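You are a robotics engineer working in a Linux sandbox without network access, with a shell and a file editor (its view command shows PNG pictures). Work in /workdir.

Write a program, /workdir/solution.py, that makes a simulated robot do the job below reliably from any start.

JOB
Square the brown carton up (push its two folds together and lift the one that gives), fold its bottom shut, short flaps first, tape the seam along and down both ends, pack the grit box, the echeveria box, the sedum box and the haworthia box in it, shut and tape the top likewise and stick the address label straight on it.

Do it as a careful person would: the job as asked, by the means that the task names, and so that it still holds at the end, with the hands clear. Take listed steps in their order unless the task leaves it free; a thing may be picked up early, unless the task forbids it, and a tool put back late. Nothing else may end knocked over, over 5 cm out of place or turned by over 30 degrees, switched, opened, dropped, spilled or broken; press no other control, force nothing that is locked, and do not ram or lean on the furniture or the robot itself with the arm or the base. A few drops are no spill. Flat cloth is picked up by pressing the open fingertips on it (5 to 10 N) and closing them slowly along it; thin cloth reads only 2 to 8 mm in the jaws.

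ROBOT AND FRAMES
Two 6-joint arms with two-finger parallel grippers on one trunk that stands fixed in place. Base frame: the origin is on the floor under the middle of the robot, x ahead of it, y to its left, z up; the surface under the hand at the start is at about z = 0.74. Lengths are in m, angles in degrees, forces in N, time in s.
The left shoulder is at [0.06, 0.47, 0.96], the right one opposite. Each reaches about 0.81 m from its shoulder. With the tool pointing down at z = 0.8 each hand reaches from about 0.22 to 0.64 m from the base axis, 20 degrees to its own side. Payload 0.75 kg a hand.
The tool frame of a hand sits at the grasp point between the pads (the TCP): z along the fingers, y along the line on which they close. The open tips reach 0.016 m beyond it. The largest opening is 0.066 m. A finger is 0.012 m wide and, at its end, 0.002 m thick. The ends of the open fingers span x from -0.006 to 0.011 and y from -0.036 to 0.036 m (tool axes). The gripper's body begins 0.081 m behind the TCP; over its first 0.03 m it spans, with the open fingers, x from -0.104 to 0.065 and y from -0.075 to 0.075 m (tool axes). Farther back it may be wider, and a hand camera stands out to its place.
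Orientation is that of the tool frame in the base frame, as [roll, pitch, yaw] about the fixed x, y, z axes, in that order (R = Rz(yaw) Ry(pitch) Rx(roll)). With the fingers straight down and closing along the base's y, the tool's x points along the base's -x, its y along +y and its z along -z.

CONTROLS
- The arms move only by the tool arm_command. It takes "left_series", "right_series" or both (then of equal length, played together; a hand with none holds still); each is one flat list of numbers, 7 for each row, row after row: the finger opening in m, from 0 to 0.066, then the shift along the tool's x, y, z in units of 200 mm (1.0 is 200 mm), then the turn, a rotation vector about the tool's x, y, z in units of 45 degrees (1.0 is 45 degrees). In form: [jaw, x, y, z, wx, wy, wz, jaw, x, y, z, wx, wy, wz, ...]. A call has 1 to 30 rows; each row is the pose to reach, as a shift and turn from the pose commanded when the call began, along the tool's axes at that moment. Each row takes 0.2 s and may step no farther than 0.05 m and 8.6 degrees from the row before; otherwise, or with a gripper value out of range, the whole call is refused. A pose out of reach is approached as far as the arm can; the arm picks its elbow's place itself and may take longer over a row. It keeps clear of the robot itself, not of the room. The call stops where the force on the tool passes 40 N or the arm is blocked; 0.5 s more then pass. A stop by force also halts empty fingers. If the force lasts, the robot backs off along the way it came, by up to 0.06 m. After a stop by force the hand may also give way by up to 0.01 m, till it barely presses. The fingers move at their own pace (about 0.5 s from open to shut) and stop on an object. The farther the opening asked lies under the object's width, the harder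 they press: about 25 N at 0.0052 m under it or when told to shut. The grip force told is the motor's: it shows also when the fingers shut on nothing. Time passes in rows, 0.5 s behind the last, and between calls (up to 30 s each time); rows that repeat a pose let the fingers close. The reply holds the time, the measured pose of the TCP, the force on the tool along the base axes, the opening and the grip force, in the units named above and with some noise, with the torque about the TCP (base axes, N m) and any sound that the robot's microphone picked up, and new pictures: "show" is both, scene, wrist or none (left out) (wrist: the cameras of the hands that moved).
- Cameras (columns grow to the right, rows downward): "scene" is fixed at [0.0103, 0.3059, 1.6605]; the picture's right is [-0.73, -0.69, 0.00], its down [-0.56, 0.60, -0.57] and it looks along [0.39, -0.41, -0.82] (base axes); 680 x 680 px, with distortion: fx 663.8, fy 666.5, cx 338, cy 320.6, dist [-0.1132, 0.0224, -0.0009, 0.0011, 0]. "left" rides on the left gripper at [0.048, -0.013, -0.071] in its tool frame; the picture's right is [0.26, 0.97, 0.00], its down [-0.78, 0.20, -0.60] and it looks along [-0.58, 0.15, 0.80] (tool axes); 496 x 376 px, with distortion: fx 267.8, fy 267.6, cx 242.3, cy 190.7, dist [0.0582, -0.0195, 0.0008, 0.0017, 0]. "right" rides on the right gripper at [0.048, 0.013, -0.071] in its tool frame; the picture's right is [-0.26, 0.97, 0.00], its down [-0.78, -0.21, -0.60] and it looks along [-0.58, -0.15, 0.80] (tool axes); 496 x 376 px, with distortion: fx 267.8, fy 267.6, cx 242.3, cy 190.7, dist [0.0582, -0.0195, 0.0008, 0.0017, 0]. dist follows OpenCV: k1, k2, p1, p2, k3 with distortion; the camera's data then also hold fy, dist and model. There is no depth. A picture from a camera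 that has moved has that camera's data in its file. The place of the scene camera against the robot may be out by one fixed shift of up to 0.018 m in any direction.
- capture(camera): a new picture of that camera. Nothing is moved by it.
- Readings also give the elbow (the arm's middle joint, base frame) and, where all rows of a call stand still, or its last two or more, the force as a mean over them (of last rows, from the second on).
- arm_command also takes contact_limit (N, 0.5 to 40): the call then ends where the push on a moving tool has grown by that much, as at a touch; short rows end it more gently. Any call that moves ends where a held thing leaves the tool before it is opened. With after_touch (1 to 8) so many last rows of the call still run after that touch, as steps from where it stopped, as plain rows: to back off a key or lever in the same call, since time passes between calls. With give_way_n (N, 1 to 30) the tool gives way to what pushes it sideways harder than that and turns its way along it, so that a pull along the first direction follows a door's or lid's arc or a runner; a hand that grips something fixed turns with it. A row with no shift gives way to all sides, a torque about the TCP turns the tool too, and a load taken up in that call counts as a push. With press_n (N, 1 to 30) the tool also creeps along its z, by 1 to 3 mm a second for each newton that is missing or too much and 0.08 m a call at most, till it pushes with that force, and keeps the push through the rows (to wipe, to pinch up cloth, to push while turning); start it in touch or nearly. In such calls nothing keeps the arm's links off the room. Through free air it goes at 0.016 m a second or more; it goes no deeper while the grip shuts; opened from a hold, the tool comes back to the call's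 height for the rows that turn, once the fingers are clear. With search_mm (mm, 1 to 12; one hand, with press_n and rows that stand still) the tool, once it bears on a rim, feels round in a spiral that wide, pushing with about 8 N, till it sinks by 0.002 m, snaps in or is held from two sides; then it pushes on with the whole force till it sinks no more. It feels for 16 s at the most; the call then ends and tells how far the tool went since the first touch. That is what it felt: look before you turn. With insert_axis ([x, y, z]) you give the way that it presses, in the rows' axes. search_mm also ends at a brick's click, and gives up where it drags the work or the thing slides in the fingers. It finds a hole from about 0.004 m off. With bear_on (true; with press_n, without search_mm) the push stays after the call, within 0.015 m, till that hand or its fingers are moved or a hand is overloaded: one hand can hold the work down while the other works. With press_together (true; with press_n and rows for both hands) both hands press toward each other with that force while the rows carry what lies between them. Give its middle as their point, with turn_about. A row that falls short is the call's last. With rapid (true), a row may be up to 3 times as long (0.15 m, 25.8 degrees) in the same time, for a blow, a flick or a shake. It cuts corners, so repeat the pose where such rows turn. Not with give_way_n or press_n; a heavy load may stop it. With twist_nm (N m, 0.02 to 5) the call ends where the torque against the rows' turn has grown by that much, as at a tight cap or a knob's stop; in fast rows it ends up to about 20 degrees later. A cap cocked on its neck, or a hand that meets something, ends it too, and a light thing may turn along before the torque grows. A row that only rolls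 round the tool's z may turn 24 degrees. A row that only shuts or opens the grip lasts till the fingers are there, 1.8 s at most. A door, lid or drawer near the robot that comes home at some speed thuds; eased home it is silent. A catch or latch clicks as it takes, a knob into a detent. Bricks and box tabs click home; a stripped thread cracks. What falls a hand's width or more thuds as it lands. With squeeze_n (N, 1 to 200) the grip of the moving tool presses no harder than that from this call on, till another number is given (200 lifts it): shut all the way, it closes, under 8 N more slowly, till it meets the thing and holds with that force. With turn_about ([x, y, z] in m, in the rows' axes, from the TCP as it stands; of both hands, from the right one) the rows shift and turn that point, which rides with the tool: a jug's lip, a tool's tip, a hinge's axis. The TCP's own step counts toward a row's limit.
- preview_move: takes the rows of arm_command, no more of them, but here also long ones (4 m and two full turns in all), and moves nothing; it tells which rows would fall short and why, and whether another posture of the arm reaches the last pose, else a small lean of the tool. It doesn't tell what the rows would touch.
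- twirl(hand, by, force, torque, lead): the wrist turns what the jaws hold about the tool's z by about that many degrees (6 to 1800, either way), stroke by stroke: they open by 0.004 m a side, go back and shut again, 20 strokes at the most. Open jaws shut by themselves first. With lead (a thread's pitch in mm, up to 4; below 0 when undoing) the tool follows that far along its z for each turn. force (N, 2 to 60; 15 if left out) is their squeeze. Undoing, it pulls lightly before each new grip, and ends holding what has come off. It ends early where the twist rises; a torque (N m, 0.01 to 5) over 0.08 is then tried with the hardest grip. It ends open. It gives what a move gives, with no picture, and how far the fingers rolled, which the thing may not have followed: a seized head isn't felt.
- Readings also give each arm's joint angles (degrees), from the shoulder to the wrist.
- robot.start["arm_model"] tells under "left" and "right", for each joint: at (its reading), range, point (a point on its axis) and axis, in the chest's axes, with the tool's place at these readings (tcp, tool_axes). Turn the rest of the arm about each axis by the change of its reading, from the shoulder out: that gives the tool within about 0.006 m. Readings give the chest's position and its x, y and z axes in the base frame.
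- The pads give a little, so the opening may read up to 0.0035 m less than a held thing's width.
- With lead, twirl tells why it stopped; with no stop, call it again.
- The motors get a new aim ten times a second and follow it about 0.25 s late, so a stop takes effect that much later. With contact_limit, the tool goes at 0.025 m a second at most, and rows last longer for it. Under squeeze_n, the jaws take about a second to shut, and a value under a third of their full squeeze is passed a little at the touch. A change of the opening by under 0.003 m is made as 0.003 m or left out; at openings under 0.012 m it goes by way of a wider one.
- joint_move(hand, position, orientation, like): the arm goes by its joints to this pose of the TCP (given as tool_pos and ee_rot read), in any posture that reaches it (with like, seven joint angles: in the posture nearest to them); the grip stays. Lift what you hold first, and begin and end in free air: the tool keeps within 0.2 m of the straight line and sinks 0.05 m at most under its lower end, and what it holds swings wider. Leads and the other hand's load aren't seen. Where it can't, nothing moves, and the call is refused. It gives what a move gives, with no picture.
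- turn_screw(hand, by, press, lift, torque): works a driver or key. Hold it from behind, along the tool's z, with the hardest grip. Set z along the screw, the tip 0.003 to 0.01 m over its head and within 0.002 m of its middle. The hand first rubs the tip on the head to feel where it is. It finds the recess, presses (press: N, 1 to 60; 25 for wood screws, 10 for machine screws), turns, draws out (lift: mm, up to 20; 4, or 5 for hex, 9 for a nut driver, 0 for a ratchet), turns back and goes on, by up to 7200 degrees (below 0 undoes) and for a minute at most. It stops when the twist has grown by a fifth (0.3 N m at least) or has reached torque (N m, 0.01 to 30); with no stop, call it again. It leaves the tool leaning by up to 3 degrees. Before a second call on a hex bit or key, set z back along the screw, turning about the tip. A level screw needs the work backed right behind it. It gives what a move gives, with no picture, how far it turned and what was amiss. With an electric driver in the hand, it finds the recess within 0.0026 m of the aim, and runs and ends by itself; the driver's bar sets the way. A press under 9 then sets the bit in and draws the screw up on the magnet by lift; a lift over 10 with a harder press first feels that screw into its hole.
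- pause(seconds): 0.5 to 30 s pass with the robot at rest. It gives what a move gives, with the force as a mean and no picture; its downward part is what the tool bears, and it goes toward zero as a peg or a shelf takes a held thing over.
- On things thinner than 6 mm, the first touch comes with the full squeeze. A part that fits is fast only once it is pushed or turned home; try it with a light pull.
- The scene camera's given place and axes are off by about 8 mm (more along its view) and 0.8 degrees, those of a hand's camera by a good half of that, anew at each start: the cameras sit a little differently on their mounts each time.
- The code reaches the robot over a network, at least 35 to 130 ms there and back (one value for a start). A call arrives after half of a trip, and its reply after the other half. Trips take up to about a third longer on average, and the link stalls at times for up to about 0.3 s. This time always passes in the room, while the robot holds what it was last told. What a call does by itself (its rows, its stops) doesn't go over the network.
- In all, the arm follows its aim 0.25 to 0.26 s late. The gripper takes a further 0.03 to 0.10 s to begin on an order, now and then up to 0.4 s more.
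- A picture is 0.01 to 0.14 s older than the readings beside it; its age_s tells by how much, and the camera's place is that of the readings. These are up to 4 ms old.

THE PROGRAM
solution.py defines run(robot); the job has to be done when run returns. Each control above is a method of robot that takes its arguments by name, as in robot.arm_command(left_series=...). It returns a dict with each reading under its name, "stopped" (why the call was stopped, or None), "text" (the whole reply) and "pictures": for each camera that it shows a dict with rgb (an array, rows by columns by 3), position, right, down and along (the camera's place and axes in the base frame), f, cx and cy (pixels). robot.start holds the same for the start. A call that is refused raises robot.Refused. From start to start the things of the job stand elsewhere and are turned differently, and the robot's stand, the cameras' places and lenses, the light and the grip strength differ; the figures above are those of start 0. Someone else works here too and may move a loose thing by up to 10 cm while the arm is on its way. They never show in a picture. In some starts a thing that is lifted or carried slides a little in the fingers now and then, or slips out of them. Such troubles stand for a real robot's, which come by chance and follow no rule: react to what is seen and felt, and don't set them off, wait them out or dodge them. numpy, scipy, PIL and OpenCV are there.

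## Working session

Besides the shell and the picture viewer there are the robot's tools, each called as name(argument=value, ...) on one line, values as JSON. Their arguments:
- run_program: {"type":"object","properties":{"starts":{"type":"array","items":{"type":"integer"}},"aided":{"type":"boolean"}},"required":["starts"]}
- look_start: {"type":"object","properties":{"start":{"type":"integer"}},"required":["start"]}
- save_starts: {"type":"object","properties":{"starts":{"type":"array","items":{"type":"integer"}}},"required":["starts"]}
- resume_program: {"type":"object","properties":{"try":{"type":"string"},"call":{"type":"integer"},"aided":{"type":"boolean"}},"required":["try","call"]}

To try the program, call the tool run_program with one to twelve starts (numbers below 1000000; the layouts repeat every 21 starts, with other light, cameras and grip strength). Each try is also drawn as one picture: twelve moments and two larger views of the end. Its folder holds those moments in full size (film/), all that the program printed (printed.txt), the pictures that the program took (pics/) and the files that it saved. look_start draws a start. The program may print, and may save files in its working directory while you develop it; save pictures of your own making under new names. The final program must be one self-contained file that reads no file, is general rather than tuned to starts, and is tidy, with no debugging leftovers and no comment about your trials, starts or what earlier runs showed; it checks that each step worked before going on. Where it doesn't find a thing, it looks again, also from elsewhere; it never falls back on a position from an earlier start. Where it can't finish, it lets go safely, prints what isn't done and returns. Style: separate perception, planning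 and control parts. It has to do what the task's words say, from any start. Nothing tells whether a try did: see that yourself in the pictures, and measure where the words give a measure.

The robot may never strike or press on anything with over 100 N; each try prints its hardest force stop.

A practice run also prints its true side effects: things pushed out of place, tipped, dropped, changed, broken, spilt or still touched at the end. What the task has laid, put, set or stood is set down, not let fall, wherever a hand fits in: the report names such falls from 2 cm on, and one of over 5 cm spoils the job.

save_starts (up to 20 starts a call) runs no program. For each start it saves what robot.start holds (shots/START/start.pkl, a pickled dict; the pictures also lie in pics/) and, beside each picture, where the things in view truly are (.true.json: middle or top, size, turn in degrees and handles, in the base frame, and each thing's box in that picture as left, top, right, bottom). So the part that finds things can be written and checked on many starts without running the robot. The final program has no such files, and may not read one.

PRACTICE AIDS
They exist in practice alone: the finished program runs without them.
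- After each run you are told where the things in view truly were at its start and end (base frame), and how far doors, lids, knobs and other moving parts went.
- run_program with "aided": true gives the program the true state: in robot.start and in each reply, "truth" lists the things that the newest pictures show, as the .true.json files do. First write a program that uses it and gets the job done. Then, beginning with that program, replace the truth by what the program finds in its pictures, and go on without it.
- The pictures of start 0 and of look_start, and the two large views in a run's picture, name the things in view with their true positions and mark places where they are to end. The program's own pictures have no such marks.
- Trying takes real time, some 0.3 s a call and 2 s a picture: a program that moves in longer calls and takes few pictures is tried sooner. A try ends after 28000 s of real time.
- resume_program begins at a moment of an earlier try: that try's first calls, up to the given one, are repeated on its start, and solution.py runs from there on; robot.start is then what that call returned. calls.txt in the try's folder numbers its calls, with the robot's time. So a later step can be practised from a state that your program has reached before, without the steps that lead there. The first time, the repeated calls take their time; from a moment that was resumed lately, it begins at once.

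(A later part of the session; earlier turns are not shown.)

run_program(starts=[115,105,110,140,112,121,122,123])

```text
start 115: the program ran to its end; ended at 1275 s after 851 calls; force stops 0; side effects: none; picture: runs/104_start115/film.png
truly, at the start (base frame, m): brown carton middle [0.44, -0.105, 0.742], turned -76.0 degrees; grit box middle [0.581, 0.243, 0.756], turned -111.0 degrees; brown carton inside top [0.399, -0.115, 0.818], turned -76.0 degrees; echeveria box middle [0.383, 0.095, 0.76], turned -169.0 degrees; sedum box middle [0.444, 0.252, 0.76], turned 82.0 degrees; haworthia box middle [0.525, 0.133, 0.76], turned 48.0 degrees; address label middle [0.667, 0.105, 0.815], turned -87.0 degrees; brown carton left bottom flap middle [0.352, -0.091, 0.748], turned to 0.0 degrees (shut 90.0, open 0.0); brown carton front bottom flap middle [0.356, -0.126, 0.742], turned to 0.0 degrees (shut 90.0, open 0.0); brown carton left wall middle [0.432, -0.071, 0.748], turned to 2.0 degrees (shut 90.0, open 0.0); brown carton back bottom flap middle [0.392, -0.271, 0.751], turned to 0.0 degrees (shut 90.0, open 0.0); brown carton back wall middle [0.476, -0.25, 0.751], turned to 178.0 degrees (shut 90.0, open 0.0); brown carton left top flap middle [0.512, -0.051, 0.748], turned to 0.0 degrees (shut 90.0, open 0.0); brown carton front top flap middle [0.524, -0.084, 0.742], turned to 0.0 degrees (shut 90.0, open 0.0); brown carton right bottom flap middle [0.405, -0.304, 0.744], turned to -0.0 degrees (shut 90.0, open 0.0); brown carton right wall middle [0.485, -0.285, 0.744], turned to 2.0 degrees (shut 90.0, open 0.0)
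truly, at the end (base frame, m): brown carton middle [0.464, -0.103, 0.79], turned -47.0 degrees; address label middle [0.428, -0.128, 0.841], turned -140.0 degrees; brown carton right top flap middle [0.457, -0.206, 0.834], turned to 89.9 degrees (shut 90.0, open 0.0); brown carton back top flap middle [0.375, -0.177, 0.838], turned to 90.2 degrees (shut 90.0, open 0.0); brown carton back wall middle [0.347, -0.203, 0.79], turned to 87.7 degrees (shut 90.0, open 0.0); brown carton right wall middle [0.481, -0.235, 0.79], turned to 92.3 degrees (shut 90.0, open 0.0); red tape gun middle [0.613, -0.534, 0.769], turned -1.0 degrees
truly, parts that move: brown carton left bottom flap turns from 90 (shut) to 0 (open) degrees: 0 at the start, 0 to 135.2 on the way, 89.7 at the end; brown carton front bottom flap turns from 90 (shut) to 0 (open) degrees: 0 at the start, -0.7 to 90.3 on the way, 90 at the end; brown carton left wall turns from 90 (shut) to 0 (open) degrees: 2 at the start, 2 to 135 on the way, 92.3 at the end; brown carton back bottom flap turns from 90 (shut) to 0 (open) degrees: 0 at the start, -1.9 to 90.3 on the way, 90 at the end; brown carton back wall turns from 90 (shut) to 0 (open) degrees: 178 at the start, 45 to 178 on the way, 87.7 at the end; brown carton left top flap turns from 90 (shut) to 0 (open) degrees: 0 at the start, -0.1 to 126.9 on the way, 89.9 at the end; brown carton front top flap turns from 90 (shut) to 0 (open) degrees: 0 at the start, -47.2 to 90.1 on the way, 90.1 at the end; brown carton right bottom flap turns from 90 (shut) to 0 (open) degrees: -0 at the start, -0.1 to 133.7 on the way, 89.7 at the end
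The job is done.

start 105: the program ran to its end; ended at 1278 s after 850 calls; force stops 0; side effects: none; picture: runs/104_start105/film.png
truly, at the start (base frame, m): brown carton middle [0.417, -0.146, 0.742], turned -58.0 degrees; grit box middle [0.447, 0.252, 0.756], turned 59.0 degrees; brown carton inside top [0.381, -0.168, 0.818], turned -58.0 degrees; echeveria box middle [0.401, 0.087, 0.76], turned -27.0 degrees; sedum box middle [0.332, 0.283, 0.76], turned 104.0 degrees; haworthia box middle [0.531, 0.116, 0.76], turned -84.0 degrees; address label middle [0.637, 0.081, 0.815], turned -108.0 degrees; brown carton left bottom flap middle [0.328, -0.159, 0.748], turned to 0.0 degrees (shut 90.0, open 0.0); brown carton front bottom flap middle [0.344, -0.191, 0.742], turned to 0.0 degrees (shut 90.0, open 0.0); brown carton left wall middle [0.399, -0.116, 0.748], turned to 2.0 degrees (shut 90.0, open 0.0); brown carton left top flap middle [0.469, -0.072, 0.748], turned to 0.0 degrees (shut 90.0, open 0.0); brown carton front top flap middle [0.491, -0.1, 0.742], turned to 0.0 degrees (shut 90.0, open 0.0); brown carton back bottom flap middle [0.422, -0.318, 0.751], turned to 0.0 degrees (shut 90.0, open 0.0); brown carton back wall middle [0.496, -0.273, 0.751], turned to 178.0 degrees (shut 90.0, open 0.0); brown carton right bottom flap middle [0.444, -0.346, 0.744], turned to -0.0 degrees (shut 90.0, open 0.0); brown carton right wall middle [0.514, -0.303, 0.744], turned to 2.0 degrees (shut 90.0, open 0.0)
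truly, at the end (base frame, m): brown carton middle [0.473, -0.105, 0.79], turned -44.0 degrees; address label middle [0.441, -0.133, 0.84], turned -136.0 degrees; red tape gun middle [0.531, -0.52, 0.769], turned 22.0 degrees; brown carton back top flap middle [0.389, -0.184, 0.838], turned to 90.2 degrees (shut 90.0, open 0.0); brown carton right top flap middle [0.472, -0.209, 0.834], turned to 89.9 degrees (shut 90.0, open 0.0); brown carton back wall middle [0.362, -0.211, 0.79], turned to 87.9 degrees (shut 90.0, open 0.0); brown carton right wall middle [0.498, -0.237, 0.79], turned to 92.1 degrees (shut 90.0, open 0.0)
truly, parts that move: brown carton left bottom flap turns from 90 (shut) to 0 (open) degrees: 0 at the start, 0 to 132.8 on the way, 89.7 at the end; brown carton front bottom flap turns from 90 (shut) to 0 (open) degrees: 0 at the start, -1.9 to 90.3 on the way, 90 at the end; brown carton left wall turns from 90 (shut) to 0 (open) degrees: 2 at the start, 2 to 135 on the way, 92.1 at the end; brown carton left top flap turns from 90 (shut) to 0 (open) degrees: 0 at the start, 0 to 126.9 on the way, 89.9 at the end; brown carton front top flap turns from 90 (shut) to 0 (open) degrees: 0 at the start, -41.3 to 90.2 on the way, 90.2 at the end; brown carton back bottom flap turns from 90 (shut) to 0 (open) degrees: 0 at the start, -3.3 to 90.3 on the way, 90 at the end; brown carton back wall turns from 90 (shut) to 0 (open) degrees: 178 at the start, 45 to 178 on the way, 87.9 at the end; brown carton right bottom flap turns from 90 (shut) to 0 (open) degrees: -0 at the start, -0.1 to 129.6 on the way, 89.7 at the end
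The job is done.

start 110: the program ran to its end; ended at 1289 s after 879 calls; force stops 0; side effects: none; picture: runs/104_start110/film.png
truly, at the start (base frame, m): brown carton middle [0.48, -0.105, 0.742], turned -90.0 degrees; grit box middle [0.529, 0.253, 0.756], turned 47.0 degrees; brown carton inside top [0.438, -0.105, 0.818], turned -90.0 degrees; echeveria box middle [0.355, 0.061, 0.76], turned -24.0 degrees; sedum box middle [0.396, 0.205, 0.76], turned 85.0 degrees; haworthia box middle [0.532, 0.089, 0.76], turned 101.0 degrees; address label middle [0.628, 0.12, 0.815], turned -90.0 degrees; brown carton back bottom flap middle [0.394, -0.255, 0.751], turned to 0.0 degrees (shut 90.0, open 0.0); brown carton front bottom flap middle [0.394, -0.105, 0.742], turned to 0.0 degrees (shut 90.0, open 0.0); brown carton left bottom flap middle [0.398, -0.07, 0.748], turned to 0.0 degrees (shut 90.0, open 0.0); brown carton back wall middle [0.48, -0.255, 0.751], turned to 178.0 degrees (shut 90.0, open 0.0); brown carton right bottom flap middle [0.397, -0.29, 0.744], turned to -0.0 degrees (shut 90.0, open 0.0); brown carton left wall middle [0.48, -0.07, 0.748], turned to 2.0 degrees (shut 90.0, open 0.0); brown carton right wall middle [0.48, -0.29, 0.744], turned to 2.0 degrees (shut 90.0, open 0.0); brown carton back top flap middle [0.566, -0.255, 0.751], turned to 0.0 degrees (shut 90.0, open 0.0); brown carton front top flap middle [0.566, -0.105, 0.742], turned to 0.0 degrees (shut 90.0, open 0.0)
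truly, at the end (base frame, m): address label middle [0.436, -0.124, 0.84], turned -136.0 degrees; brown carton right top flap middle [0.468, -0.203, 0.834], turned to 89.9 degrees (shut 90.0, open 0.0); brown carton back top flap middle [0.386, -0.176, 0.838], turned to 90.2 degrees (shut 90.0, open 0.0); brown carton back wall middle [0.359, -0.203, 0.79], turned to 87.8 degrees (shut 90.0, open 0.0); brown carton right wall middle [0.494, -0.231, 0.79], turned to 92.2 degrees (shut 90.0, open 0.0)
truly, parts that move: brown carton back bottom flap turns from 90 (shut) to 0 (open) degrees: 0 at the start, -0.9 to 90.3 on the way, 90 at the end; brown carton front bottom flap turns from 90 (shut) to 0 (open) degrees: 0 at the start, -0.2 to 90.3 on the way, 90 at the end; brown carton left bottom flap turns from 90 (shut) to 0 (open) degrees: 0 at the start, 0 to 136.5 on the way, 89.7 at the end; brown carton back wall turns from 90 (shut) to 0 (open) degrees: 178 at the start, 45 to 178 on the way, 87.8 at the end; brown carton right bottom flap turns from 90 (shut) to 0 (open) degrees: -0 at the start, -0 to 130 on the way, 89.7 at the end; brown carton left wall turns from 90 (shut) to 0 (open) degrees: 2 at the start, 2 to 135 on the way, 92.2 at the end; brown carton right wall turns from 90 (shut) to 0 (open) degrees: 2 at the start, 2 to 135 on the way, 92.2 at the end; brown carton back top flap turns from 90 (shut) to 0 (open) degrees: 0 at the start, -73.4 to 90.3 on the way, 90.2 at the end
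Could not shut and tape the top: a move was stopped: stopped in row 13 (right hand): the held thing left the tool; the commanded pose is now the measured one.
While backing out, the tape gun has left the hand.
The job is done.

start 140: the program ran to its end; ended at 1453 s after 983 calls; force stops 0; side effects: none; picture: runs/104_start140/film.png
truly, at the start (base frame, m): brown carton middle [0.49, -0.086, 0.742], turned -94.0 degrees; grit box middle [0.445, 0.189, 0.756], turned 165.0 degrees; brown carton inside top [0.448, -0.083, 0.818], turned -94.0 degrees; echeveria box middle [0.421, 0.079, 0.76], turned 0.0 degrees; sedum box middle [0.336, 0.214, 0.76], turned 69.0 degrees; haworthia box middle [0.547, 0.096, 0.76], turned -31.0 degrees; address label middle [0.669, 0.128, 0.815], turned -74.0 degrees; brown carton front bottom flap middle [0.404, -0.079, 0.742], turned to 0.0 degrees (shut 90.0, open 0.0); brown carton left bottom flap middle [0.41, -0.045, 0.748], turned to 0.0 degrees (shut 90.0, open 0.0); brown carton back bottom flap middle [0.393, -0.229, 0.751], turned to 0.0 degrees (shut 90.0, open 0.0); brown carton right bottom flap middle [0.394, -0.264, 0.744], turned to -0.0 degrees (shut 90.0, open 0.0); brown carton left wall middle [0.492, -0.051, 0.748], turned to 2.0 degrees (shut 90.0, open 0.0); brown carton back wall middle [0.479, -0.235, 0.751], turned to 178.0 degrees (shut 90.0, open 0.0); brown carton right wall middle [0.476, -0.27, 0.744], turned to 2.0 degrees (shut 90.0, open 0.0); brown carton left top flap middle [0.575, -0.057, 0.748], turned to 0.0 degrees (shut 90.0, open 0.0); brown carton front top flap middle [0.576, -0.092, 0.742], turned to 0.0 degrees (shut 90.0, open 0.0)
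truly, at the end (base frame, m): brown carton middle [0.469, -0.098, 0.79], turned -44.0 degrees; address label middle [0.437, -0.125, 0.84], turned -135.0 degrees; brown carton right top flap middle [0.468, -0.202, 0.834], turned to 90.0 degrees (shut 90.0, open 0.0); red tape gun middle [0.571, -0.53, 0.769], turned 18.0 degrees; brown carton back top flap middle [0.385, -0.177, 0.838], turned to 90.3 degrees (shut 90.0, open 0.0); brown carton back wall middle [0.358, -0.205, 0.79], turned to 87.7 degrees (shut 90.0, open 0.0); brown carton right wall middle [0.494, -0.229, 0.79], turned to 92.3 degrees (shut 90.0, open 0.0)
truly, parts that move: brown carton front bottom flap turns from 90 (shut) to 0 (open) degrees: 0 at the start, -1.6 to 90.3 on the way, 90 at the end; brown carton left bottom flap turns from 90 (shut) to 0 (open) degrees: 0 at the start, 0 to 133.7 on the way, 89.7 at the end; brown carton back bottom flap turns from 90 (shut) to 0 (open) degrees: 0 at the start, -3.5 to 90.3 on the way, 90 at the end; brown carton right bottom flap turns from 90 (shut) to 0 (open) degrees: -0 at the start, -0 to 130.6 on the way, 89.7 at the end; brown carton left wall turns from 90 (shut) to 0 (open) degrees: 2 at the start, 2 to 135 on the way, 92.3 at the end; brown carton back wall turns from 90 (shut) to 0 (open) degrees: 178 at the start, 45 to 178 on the way, 87.7 at the end; brown carton right wall turns from 90 (shut) to 0 (open) degrees: 2 at the start, 2 to 135 on the way, 92.3 at the end; brown carton left top flap turns from 90 (shut) to 0 (open) degrees: 0 at the start, 0 to 127 on the way, 90 at the end
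The job is done.

start 112: the program ran to its end; ended at 1311 s after 857 calls; force stops 0; side effects: none; picture: runs/104_start112/film.png
truly, at the start (base frame, m): brown carton middle [0.496, -0.142, 0.742], turned -78.0 degrees; grit box middle [0.356, 0.29, 0.756], turned -163.0 degrees; brown carton inside top [0.455, -0.151, 0.818], turned -78.0 degrees; echeveria box middle [0.535, 0.042, 0.76], turned -109.0 degrees; sedum box middle [0.389, 0.097, 0.76], turned -68.0 degrees; haworthia box middle [0.464, 0.235, 0.76], turned 22.0 degrees; address label middle [0.627, 0.104, 0.815], turned -83.0 degrees; brown carton left bottom flap middle [0.408, -0.125, 0.748], turned to 0.0 degrees (shut 90.0, open 0.0); brown carton front bottom flap middle [0.411, -0.16, 0.742], turned to 0.0 degrees (shut 90.0, open 0.0); brown carton left wall middle [0.488, -0.107, 0.748], turned to 2.0 degrees (shut 90.0, open 0.0); brown carton back bottom flap middle [0.444, -0.307, 0.751], turned to 0.0 degrees (shut 90.0, open 0.0); brown carton left top flap middle [0.569, -0.089, 0.748], turned to 0.0 degrees (shut 90.0, open 0.0); brown carton right bottom flap middle [0.455, -0.34, 0.744], turned to -0.0 degrees (shut 90.0, open 0.0); brown carton back wall middle [0.528, -0.288, 0.751], turned to 178.0 degrees (shut 90.0, open 0.0); brown carton front top flap middle [0.58, -0.123, 0.742], turned to 0.0 degrees (shut 90.0, open 0.0); brown carton back top flap middle [0.612, -0.269, 0.751], turned to 0.0 degrees (shut 90.0, open 0.0)
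truly, at the end (base frame, m): brown carton middle [0.46, -0.113, 0.79], turned -45.0 degrees; address label middle [0.427, -0.143, 0.84], turned -136.0 degrees; brown carton back top flap middle [0.375, -0.19, 0.838], turned to 90.2 degrees (shut 90.0, open 0.0); brown carton right top flap middle [0.457, -0.216, 0.834], turned to 90.0 degrees (shut 90.0, open 0.0); red tape gun middle [0.561, -0.477, 0.769], turned 14.0 degrees; brown carton back wall middle [0.348, -0.217, 0.79], turned to 88.0 degrees (shut 90.0, open 0.0); brown carton right wall middle [0.483, -0.244, 0.79], turned to 92.0 degrees (shut 90.0, open 0.0)
truly, parts that move: brown carton left bottom flap turns from 90 (shut) to 0 (open) degrees: 0 at the start, 0 to 135.8 on the way, 89.7 at the end; brown carton front bottom flap turns from 90 (shut) to 0 (open) degrees: 0 at the start, -0.5 to 90.3 on the way, 90 at the end; brown carton left wall turns from 90 (shut) to 0 (open) degrees: 2 at the start, 2 to 135 on the way, 92 at the end; brown carton back bottom flap turns from 90 (shut) to 0 (open) degrees: 0 at the start, -2.7 to 90.3 on the way, 90 at the end; brown carton left top flap turns from 90 (shut) to 0 (open) degrees: 0 at the start, 0 to 126.9 on the way, 90 at the end; brown carton right bottom flap turns from 90 (shut) to 0 (open) degrees: -0 at the start, -0 to 127.9 on the way, 89.7 at the end; brown carton back wall turns from 90 (shut) to 0 (open) degrees: 178 at the start, 45 to 178 on the way, 88 at the end; brown carton front top flap turns from 90 (shut) to 0 (open) degrees: 0 at the start, -39.6 to 90.3 on the way, 90.3 at the end
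The job is done.

start 121: the program ran to its end; ended at 1292 s after 829 calls; force stops 0; side effects: none; picture: runs/104_start121/film.png
truly, at the start (base frame, m): brown carton middle [0.421, -0.11, 0.742], turned -94.0 degrees; grit box middle [0.462, 0.215, 0.756], turned 92.0 degrees; brown carton inside top [0.379, -0.107, 0.818], turned -94.0 degrees; echeveria box middle [0.399, 0.086, 0.76], turned -21.0 degrees; sedum box middle [0.578, 0.234, 0.76], turned 44.0 degrees; haworthia box middle [0.542, 0.078, 0.76], turned 66.0 degrees; address label middle [0.646, 0.071, 0.815], turned -68.0 degrees; brown carton left bottom flap middle [0.341, -0.069, 0.748], turned to 0.0 degrees (shut 90.0, open 0.0); brown carton front bottom flap middle [0.335, -0.104, 0.742], turned to 0.0 degrees (shut 90.0, open 0.0); brown carton back bottom flap middle [0.325, -0.254, 0.751], turned to 0.0 degrees (shut 90.0, open 0.0); brown carton left wall middle [0.423, -0.075, 0.748], turned to 2.0 degrees (shut 90.0, open 0.0); brown carton right bottom flap middle [0.327, -0.289, 0.744], turned to -0.0 degrees (shut 90.0, open 0.0); brown carton back wall middle [0.411, -0.259, 0.751], turned to 178.0 degrees (shut 90.0, open 0.0); brown carton right wall middle [0.409, -0.294, 0.744], turned to 2.0 degrees (shut 90.0, open 0.0); brown carton left top flap middle [0.505, -0.08, 0.748], turned to 0.0 degrees (shut 90.0, open 0.0); brown carton front top flap middle [0.507, -0.115, 0.742], turned to 0.0 degrees (shut 90.0, open 0.0)
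truly, at the end (base frame, m): brown carton middle [0.464, -0.107, 0.79], turned -45.0 degrees; address label middle [0.435, -0.135, 0.84], turned -137.0 degrees; red tape gun middle [0.551, -0.536, 0.769], turned 3.0 degrees; brown carton right top flap middle [0.462, -0.211, 0.834], turned to 90.0 degrees (shut 90.0, open 0.0); brown carton back top flap middle [0.379, -0.186, 0.838], turned to 90.2 degrees (shut 90.0, open 0.0); brown carton back wall middle [0.352, -0.213, 0.79], turned to 88.0 degrees (shut 90.0, open 0.0); brown carton right wall middle [0.488, -0.239, 0.79], turned to 92.0 degrees (shut 90.0, open 0.0)
truly, parts that move: brown carton left bottom flap turns from 90 (shut) to 0 (open) degrees: 0 at the start, 0 to 130.9 on the way, 89.7 at the end; brown carton front bottom flap turns from 90 (shut) to 0 (open) degrees: 0 at the start, -0.2 to 90.3 on the way, 90 at the end; brown carton back bottom flap turns from 90 (shut) to 0 (open) degrees: 0 at the start, -4 to 90.3 on the way, 90 at the end; brown carton left wall turns from 90 (shut) to 0 (open) degrees: 2 at the start, 2 to 135 on the way, 92 at the end; brown carton right bottom flap turns from 90 (shut) to 0 (open) degrees: -0 at the start, -0 to 131.8 on the way, 89.7 at the end; brown carton back wall turns from 90 (shut) to 0 (open) degrees: 178 at the start, 45 to 178 on the way, 88 at the end; brown carton right wall turns from 90 (shut) to 0 (open) degrees: 2 at the start, 2 to 135 on the way, 92 at the end; brown carton left top flap turns from 90 (shut) to 0 (open) degrees: 0 at the start, 0 to 126.9 on the way, 90 at the end
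The job is done.

start 122: the program ran to its end; ended at 1246 s after 811 calls; force stops 0; side effects: none; picture: runs/104_start122/film.png
truly, at the start (base frame, m): brown carton middle [0.467, -0.12, 0.742], turned -76.0 degrees; grit box middle [0.533, 0.162, 0.756], turned -110.0 degrees; brown carton inside top [0.427, -0.129, 0.818], turned -76.0 degrees; echeveria box middle [0.41, 0.105, 0.76], turned 63.0 degrees; sedum box middle [0.422, 0.241, 0.76], turned 100.0 degrees; haworthia box middle [0.535, 0.271, 0.76], turned -25.0 degrees; address label middle [0.667, 0.208, 0.815], turned -62.0 degrees; brown carton left bottom flap middle [0.379, -0.105, 0.748], turned to 0.0 degrees (shut 90.0, open 0.0); brown carton front bottom flap middle [0.384, -0.14, 0.742], turned to 0.0 degrees (shut 90.0, open 0.0); brown carton left wall middle [0.459, -0.085, 0.748], turned to 2.0 degrees (shut 90.0, open 0.0); brown carton left top flap middle [0.539, -0.066, 0.748], turned to 0.0 degrees (shut 90.0, open 0.0); brown carton back bottom flap middle [0.419, -0.286, 0.751], turned to 0.0 degrees (shut 90.0, open 0.0); brown carton front top flap middle [0.551, -0.099, 0.742], turned to 0.0 degrees (shut 90.0, open 0.0); brown carton back wall middle [0.503, -0.265, 0.751], turned to 178.0 degrees (shut 90.0, open 0.0); brown carton right bottom flap middle [0.431, -0.319, 0.744], turned to -0.0 degrees (shut 90.0, open 0.0); label feeder middle [0.696, 0.224, 0.777], turned -62.0 degrees
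truly, at the end (base frame, m): brown carton middle [0.462, -0.104, 0.79], turned -45.0 degrees; address label middle [0.43, -0.132, 0.84], turned -137.0 degrees; brown carton right top flap middle [0.459, -0.208, 0.834], turned to 89.9 degrees (shut 90.0, open 0.0); brown carton back top flap middle [0.376, -0.182, 0.838], turned to 90.2 degrees (shut 90.0, open 0.0); brown carton back wall middle [0.35, -0.209, 0.79], turned to 88.0 degrees (shut 90.0, open 0.0); brown carton right wall middle [0.485, -0.236, 0.79], turned to 92.0 degrees (shut 90.0, open 0.0); red tape gun middle [0.597, -0.434, 0.769], turned 11.0 degrees; brown carton front top flap middle [0.435, -0.131, 0.838], turned to 90.2 degrees (shut 90.0, open 0.0)
truly, parts that move: brown carton left bottom flap turns from 90 (shut) to 0 (open) degrees: 0 at the start, 0 to 131.7 on the way, 89.7 at the end; brown carton front bottom flap turns from 90 (shut) to 0 (open) degrees: 0 at the start, -0.5 to 90.3 on the way, 90 at the end; brown carton left wall turns from 90 (shut) to 0 (open) degrees: 2 at the start, 2 to 135 on the way, 92 at the end; brown carton left top flap turns from 90 (shut) to 0 (open) degrees: 0 at the start, 0 to 127 on the way, 89.9 at the end; brown carton back bottom flap turns from 90 (shut) to 0 (open) degrees: 0 at the start, -1.6 to 90.3 on the way, 90 at the end; brown carton front top flap turns from 90 (shut) to 0 (open) degrees: 0 at the start, -42.9 to 90.2 on the way, 90.2 at the end; brown carton back wall turns from 90 (shut) to 0 (open) degrees: 178 at the start, 45 to 178 on the way, 88 at the end; brown carton right bottom flap turns from 90 (shut) to 0 (open) degrees: -0 at the start, -0.1 to 132 on the way, 89.7 at the end
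The job is done.

start 123: the program ran to its end; ended at 1336 s after 861 calls; force stops 0; side effects: none; picture: runs/104_start123/film.png
truly, at the start (base frame, m): brown carton middle [0.489, -0.033, 0.742], turned -74.0 degrees; grit box middle [0.289, 0.307, 0.756], turned -157.0 degrees; brown carton inside top [0.449, -0.045, 0.818], turned -74.0 degrees; echeveria box middle [0.346, 0.147, 0.76], turned -1.0 degrees; sedum box middle [0.483, 0.316, 0.76], turned -99.0 degrees; haworthia box middle [0.502, 0.22, 0.76], turned -12.0 degrees; address label middle [0.632, 0.138, 0.815], turned -81.0 degrees; brown carton left bottom flap middle [0.4, -0.022, 0.748], turned to 0.0 degrees (shut 90.0, open 0.0); brown carton front bottom flap middle [0.406, -0.057, 0.742], turned to 0.0 degrees (shut 90.0, open 0.0); brown carton left wall middle [0.479, 0.001, 0.748], turned to 2.0 degrees (shut 90.0, open 0.0); brown carton back bottom flap middle [0.449, -0.201, 0.751], turned to 0.0 degrees (shut 90.0, open 0.0); brown carton left top flap middle [0.558, 0.024, 0.748], turned to 0.0 degrees (shut 90.0, open 0.0); brown carton front top flap middle [0.572, -0.008, 0.742], turned to 0.0 degrees (shut 90.0, open 0.0); brown carton back wall middle [0.532, -0.177, 0.751], turned to 178.0 degrees (shut 90.0, open 0.0); brown carton back top flap middle [0.614, -0.152, 0.751], turned to 0.0 degrees (shut 90.0, open 0.0); label feeder middle [0.664, 0.144, 0.777], turned -81.0 degrees
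truly, at the end (base frame, m): brown carton middle [0.461, -0.106, 0.79], turned -45.0 degrees; address label middle [0.427, -0.133, 0.84], turned -133.0 degrees; brown carton right top flap middle [0.458, -0.21, 0.834], turned to 89.9 degrees (shut 90.0, open 0.0); brown carton back top flap middle [0.376, -0.185, 0.838], turned to 90.2 degrees (shut 90.0, open 0.0); red tape gun middle [0.557, -0.416, 0.769], turned 25.0 degrees; brown carton back wall middle [0.349, -0.212, 0.79], turned to 87.9 degrees (shut 90.0, open 0.0); brown carton right wall middle [0.484, -0.238, 0.79], turned to 92.1 degrees (shut 90.0, open 0.0)
truly, parts that move: brown carton left bottom flap turns from 90 (shut) to 0 (open) degrees: 0 at the start, 0 to 134.8 on the way, 89.7 at the end; brown carton front bottom flap turns from 90 (shut) to 0 (open) degrees: 0 at the start, -1.5 to 90.3 on the way, 90 at the end; brown carton left wall turns from 90 (shut) to 0 (open) degrees: 2 at the start, 2 to 135 on the way, 92.1 at the end; brown carton back bottom flap turns from 90 (shut) to 0 (open) degrees: 0 at the start, 0 to 90.3 on the way, 90 at the end; brown carton left top flap turns from 90 (shut) to 0 (open) degrees: 0 at the start, 0 to 127 on the way, 89.9 at the end; brown carton front top flap turns from 90 (shut) to 0 (open) degrees: 0 at the start, -43.3 to 90.3 on the way, 90.2 at the end; brown carton back wall turns from 90 (shut) to 0 (open) degrees: 178 at the start, 45 to 178 on the way, 87.9 at the end; brown carton back top flap turns from 90 (shut) to 0 (open) degrees: 0 at the start, -75 to 90.3 on the way, 90.2 at the end
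The job is done.
```

```bash
cd /workdir && cmp solution.py old/solution_104.py && echo same; ./py tmp/proof.py 104 115 105 110 140 112 121 122 123
```

```text
same
115 [401, 464, 782, 840]
105 [399, 461, 779, 838]
110 [376, 438, 773, 839]
140 [539, 601, 916, 975]
112 [450, 848]
121 [357, 419, 763, 821]
122 [365, 428, 745, 803]
123 [463, 850]
```

View /workdir/tmp/m.png

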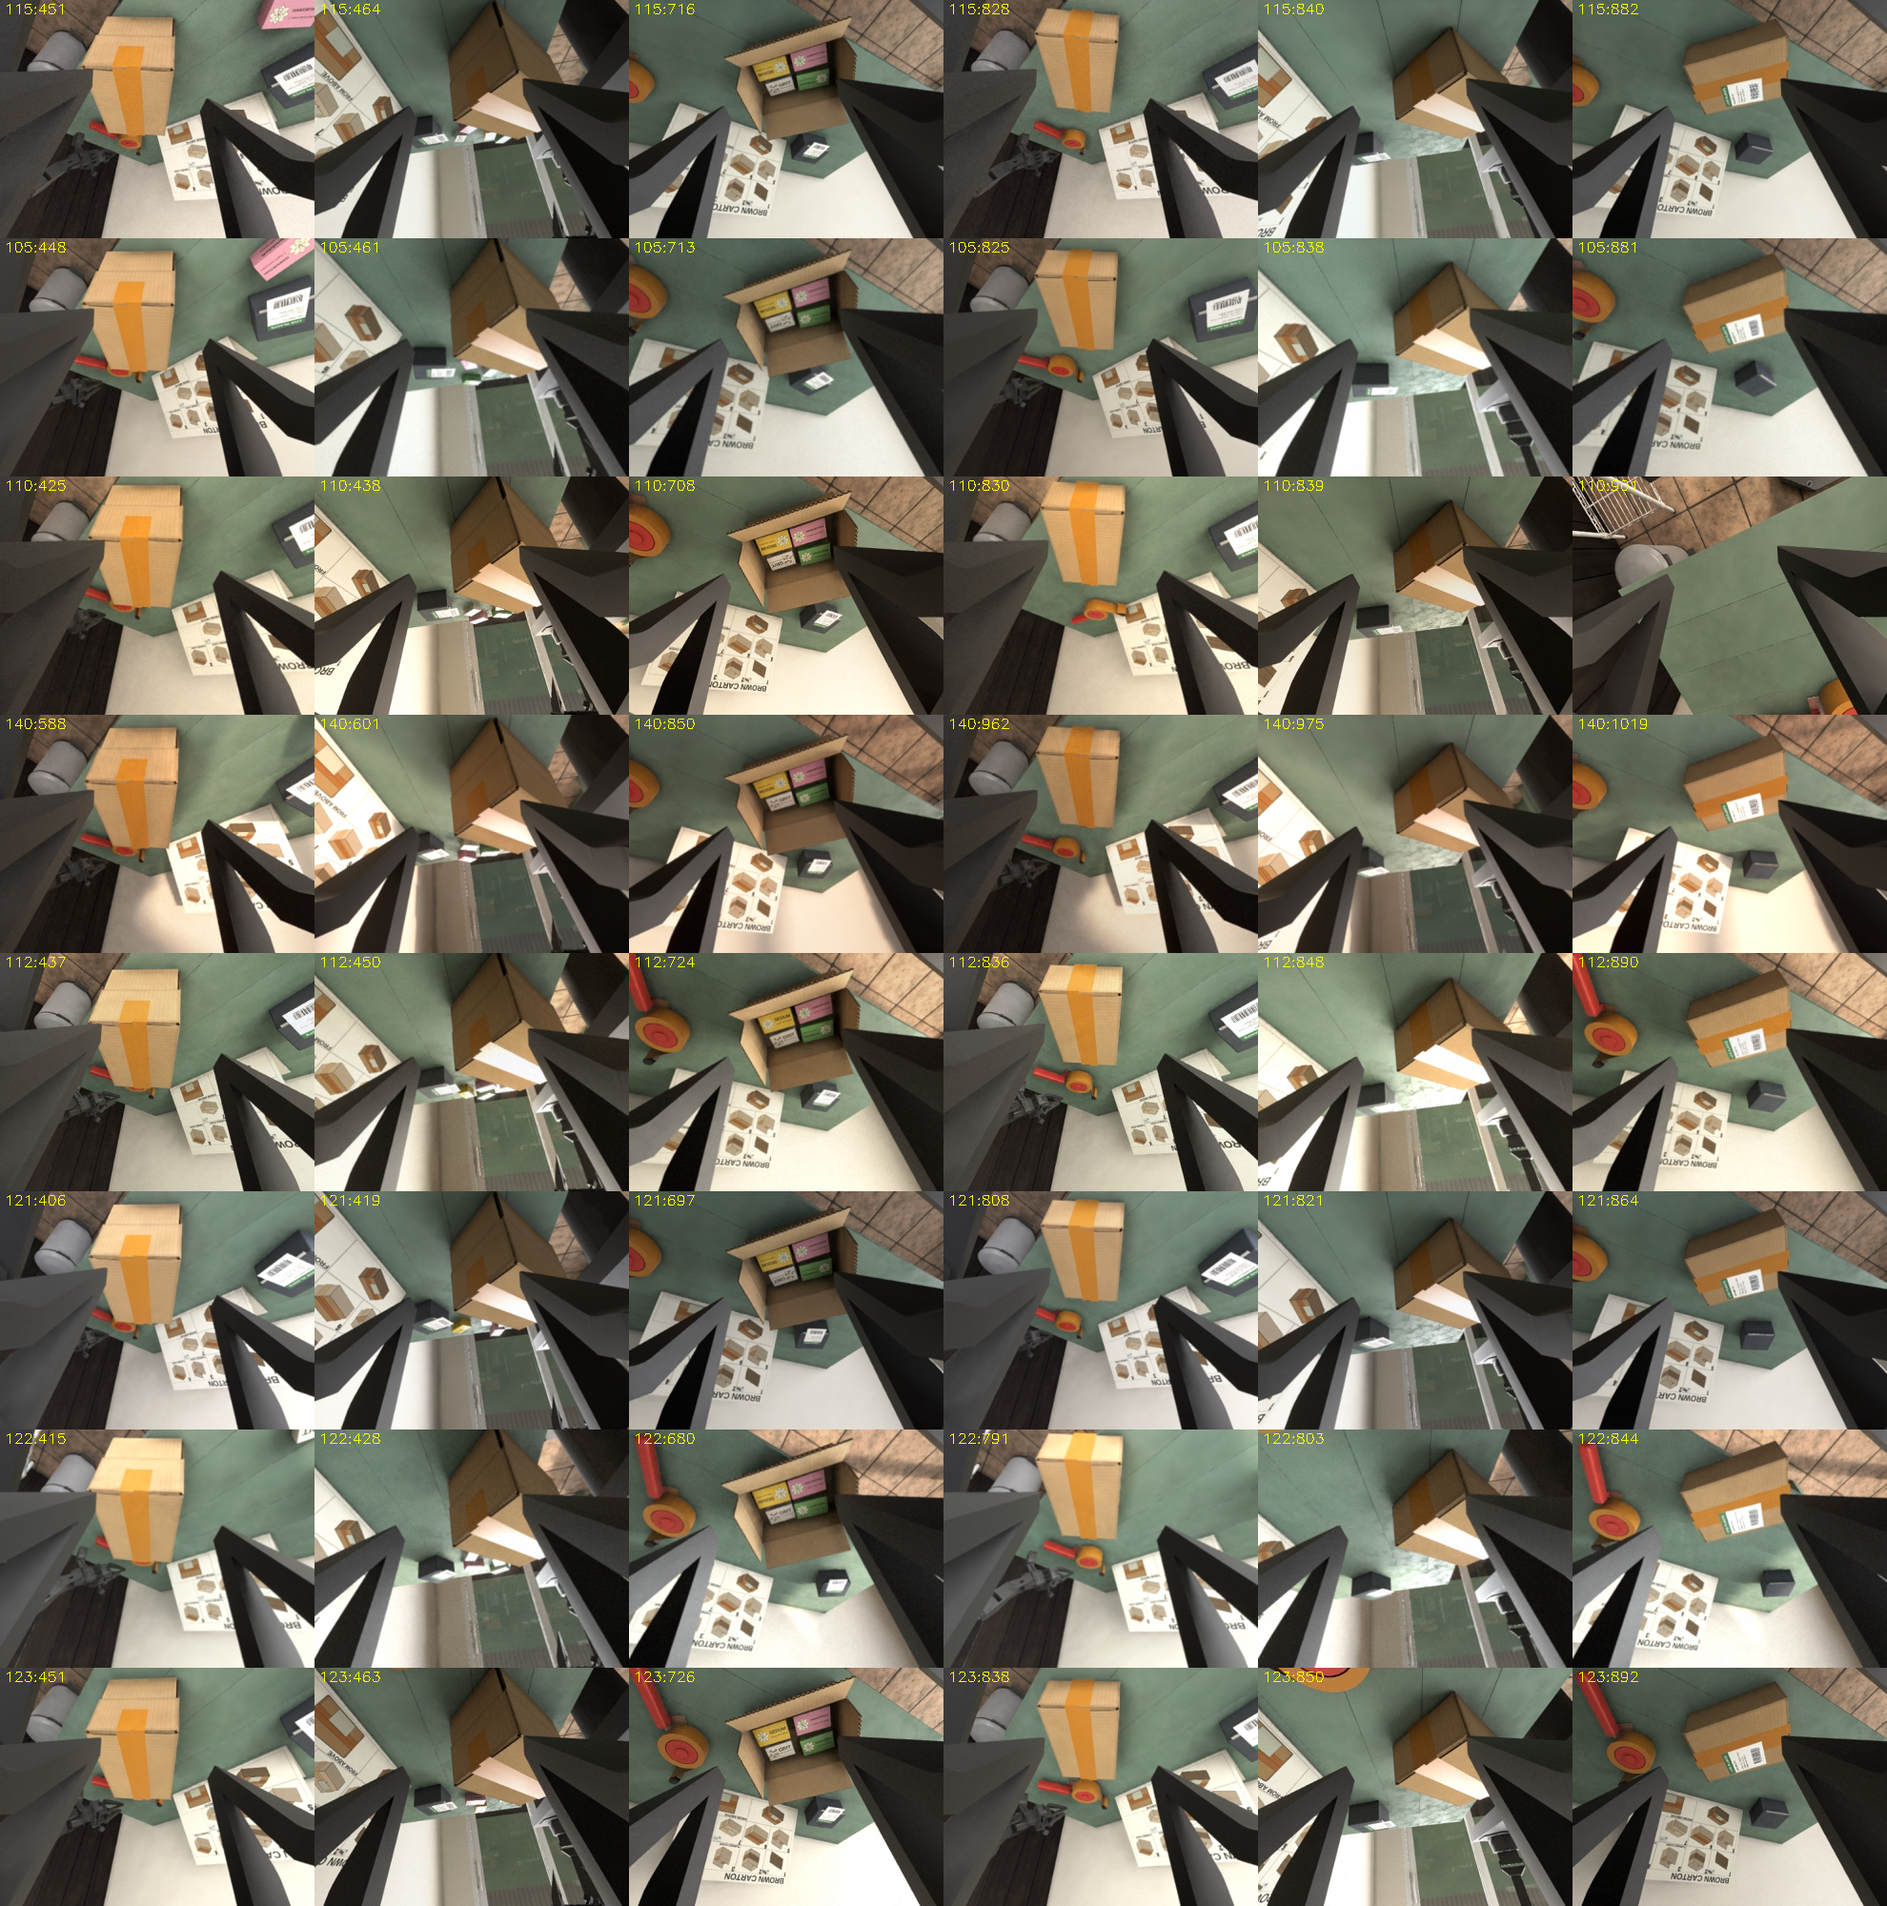

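View /workdir/runs/104_start110/film.png

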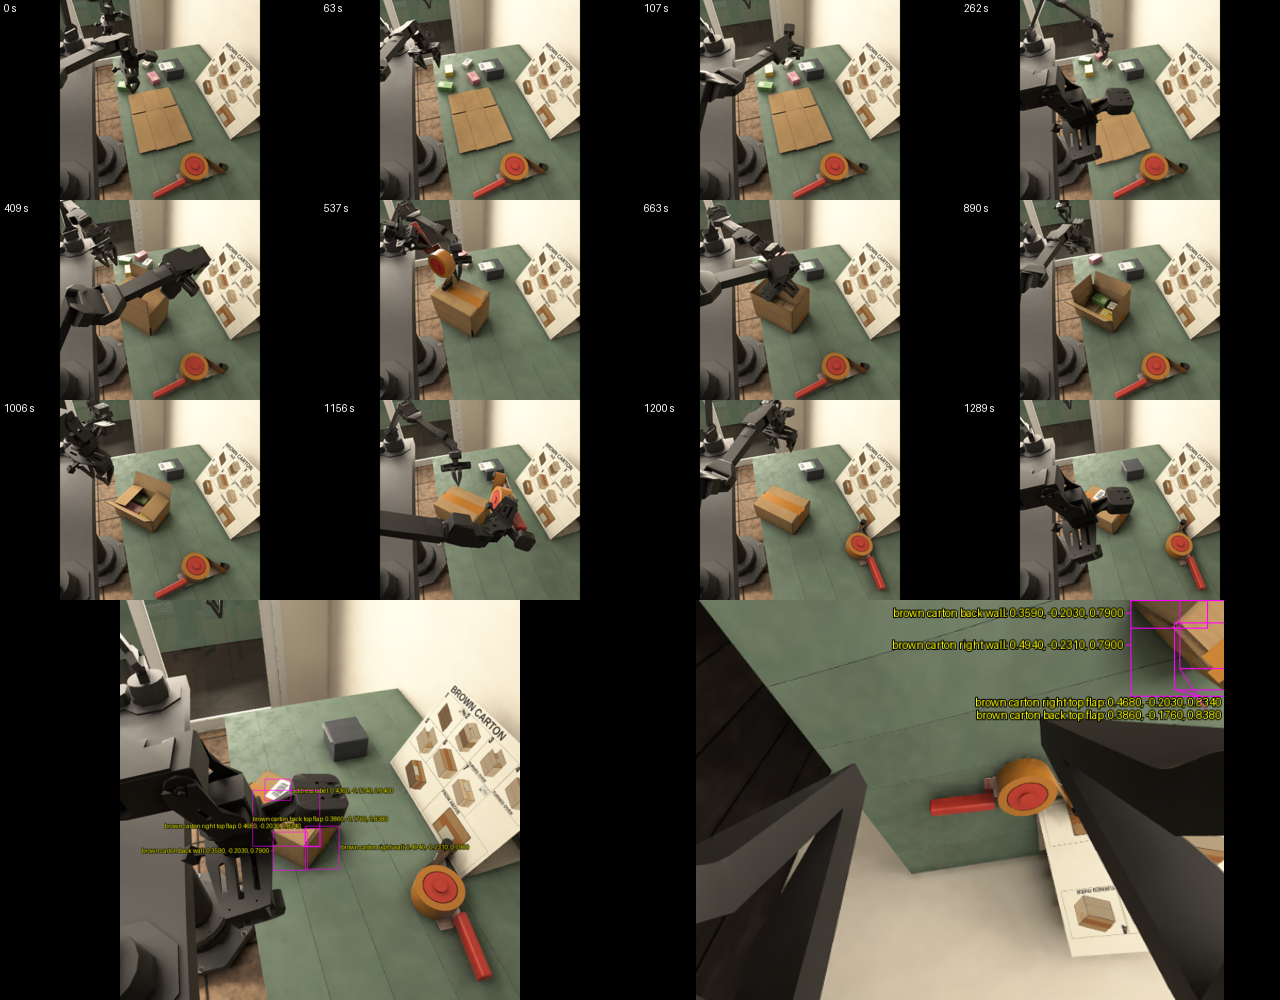

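```bash
cd /workdir; ls; ls -d runs/* 2>/dev/null | tail -5; grep -n "def fetch_gun" -A75 src/5_job.py
```

```text
dev
go
lg
old
pics
py
runs
shots
solution.py
src
start0
tmp
runs/104_start115
runs/104_start121
runs/104_start122
runs/104_start123
runs/104_start140
651:    def fetch_gun(self):
652-        """Tip a gun that has left the hand back onto its plate, and slide it home."""
653-        if self.gun_home is None:
654-            return
655-        arms = self.arms
656-        for last in (False, False, False, True):
657-            self.search("gun")
658-            gun, room = self.things["gun"], Room(self.blocks("gun"))
659-            ways = homing_ways(gun, self.gun_home) if lies_flat(gun) else tipping_ways(gun, self.scene.table)
660-            way = next((way for way in ways if merit("right", way, room) > 0.3), None)
661-            at_home = lies_flat(gun) and is_near(pose_of(gun), pose_of(self.gun_home), 0.03, 15)
662-            if last or way is None or at_home:
663-                break
664-            self.arrive({"right": way})
665-            arms.move(right=way[1], speed=0.08)
666-            arms.grip("right", 0.0, rows=5)
667-            arms.move(right=[replace(goal, jaw=0.0) for goal in way[2:-1]], speed=0.04, spin=20)
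668-            self.let_go("right", way[-1], jaw=way[-1].jaw)
669-        check(lies_flat(gun), "the tape gun stands on edge")
670-        self.gun_home = None
671-
672-    def check_roller(self):
673-        check(norm(self.arms.lag("right")) < 0.013, "the gun's roller has left its way")
674-
675-    def roll_tape(self):
676-        """Begins with the left hand holding the flaps down."""
677-        arms, rim = self.arms, self.rim
678-        pressed, steady = arms.goal("left"), steady_way(rim)
679-        self.roll(rim, "bring", 0.12)
680-        lane = self.roll_and_feel(rim, "start")
681-        lane = self.roll_and_feel(lane, "climb")
682-        self.roll(lane, "first half")
683-        self.check_roller()
684-        arms.move(left=[pressed.shifted(0.02 * UP), pressed.shifted(rim.way(-0.02, 0.06, 0.03), jaw=0.0)]
685-                  + steady, speed=0.08)
686-        arms.leave_by("left", 0.04 * UP)
687-        lane = self.roll_and_feel(lane, "second half")
688-        for deeper in (0, 0.005):
689-            arms.heard = ""
690-            self.roll(replace(lane, centre=lane.at(deeper, 0, 0)), "descend", 0.025)
691-            if "rip" in arms.heard:
692-                break
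693-        arms.heard = ""
694-        self.roll(lane, "cut")
695-        if "snap" not in arms.heard:
696-            self.roll(lane, "cut deeper")
697-        self.scene.carton = replace(self.carton, taped=self.carton.taped + 1)
698-        self.roll(lane, "leave", 0.1)
699-        arms.move(left=steady[::-1], speed=0.08)
700-        arms.trail.clear()
701-
702-    def bare_stretch(self):
703-        """Look where tape is missing; None if nowhere."""
704-        views = self.see_carton()
705-        views += self.view_from("right", end_viewpoint(self.rim, self.room("right")))
706-        for end, where in ((0, "along the seam"), (-1, "down the left end"), (1, "down the right end")):
707-            share = tape_share(views, self.rim, end)
708-            if share is not None and share <= 0.7:
709-                return where
710-        return None
711-
712-    def seal(self):
713-        if self.carton.taped and not self.bare_stretch():
714-            return
715-        self.fetch_gun()
716-        self.fold_long_flaps()
717-        check(are_in_reach(taping_ways(self.rim)), "the carton has slid out of the gun's reach")
718-        self.take_gun()
719-        self.see_held_gun()
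720-        try:
721-            self.roll_tape()
722-        except Failure:
723-            self.arms.leave_by("right", 0.08 * UP)
724-            raise
725-        self.put_gun_back()
726-        if where := self.bare_stretch():
```

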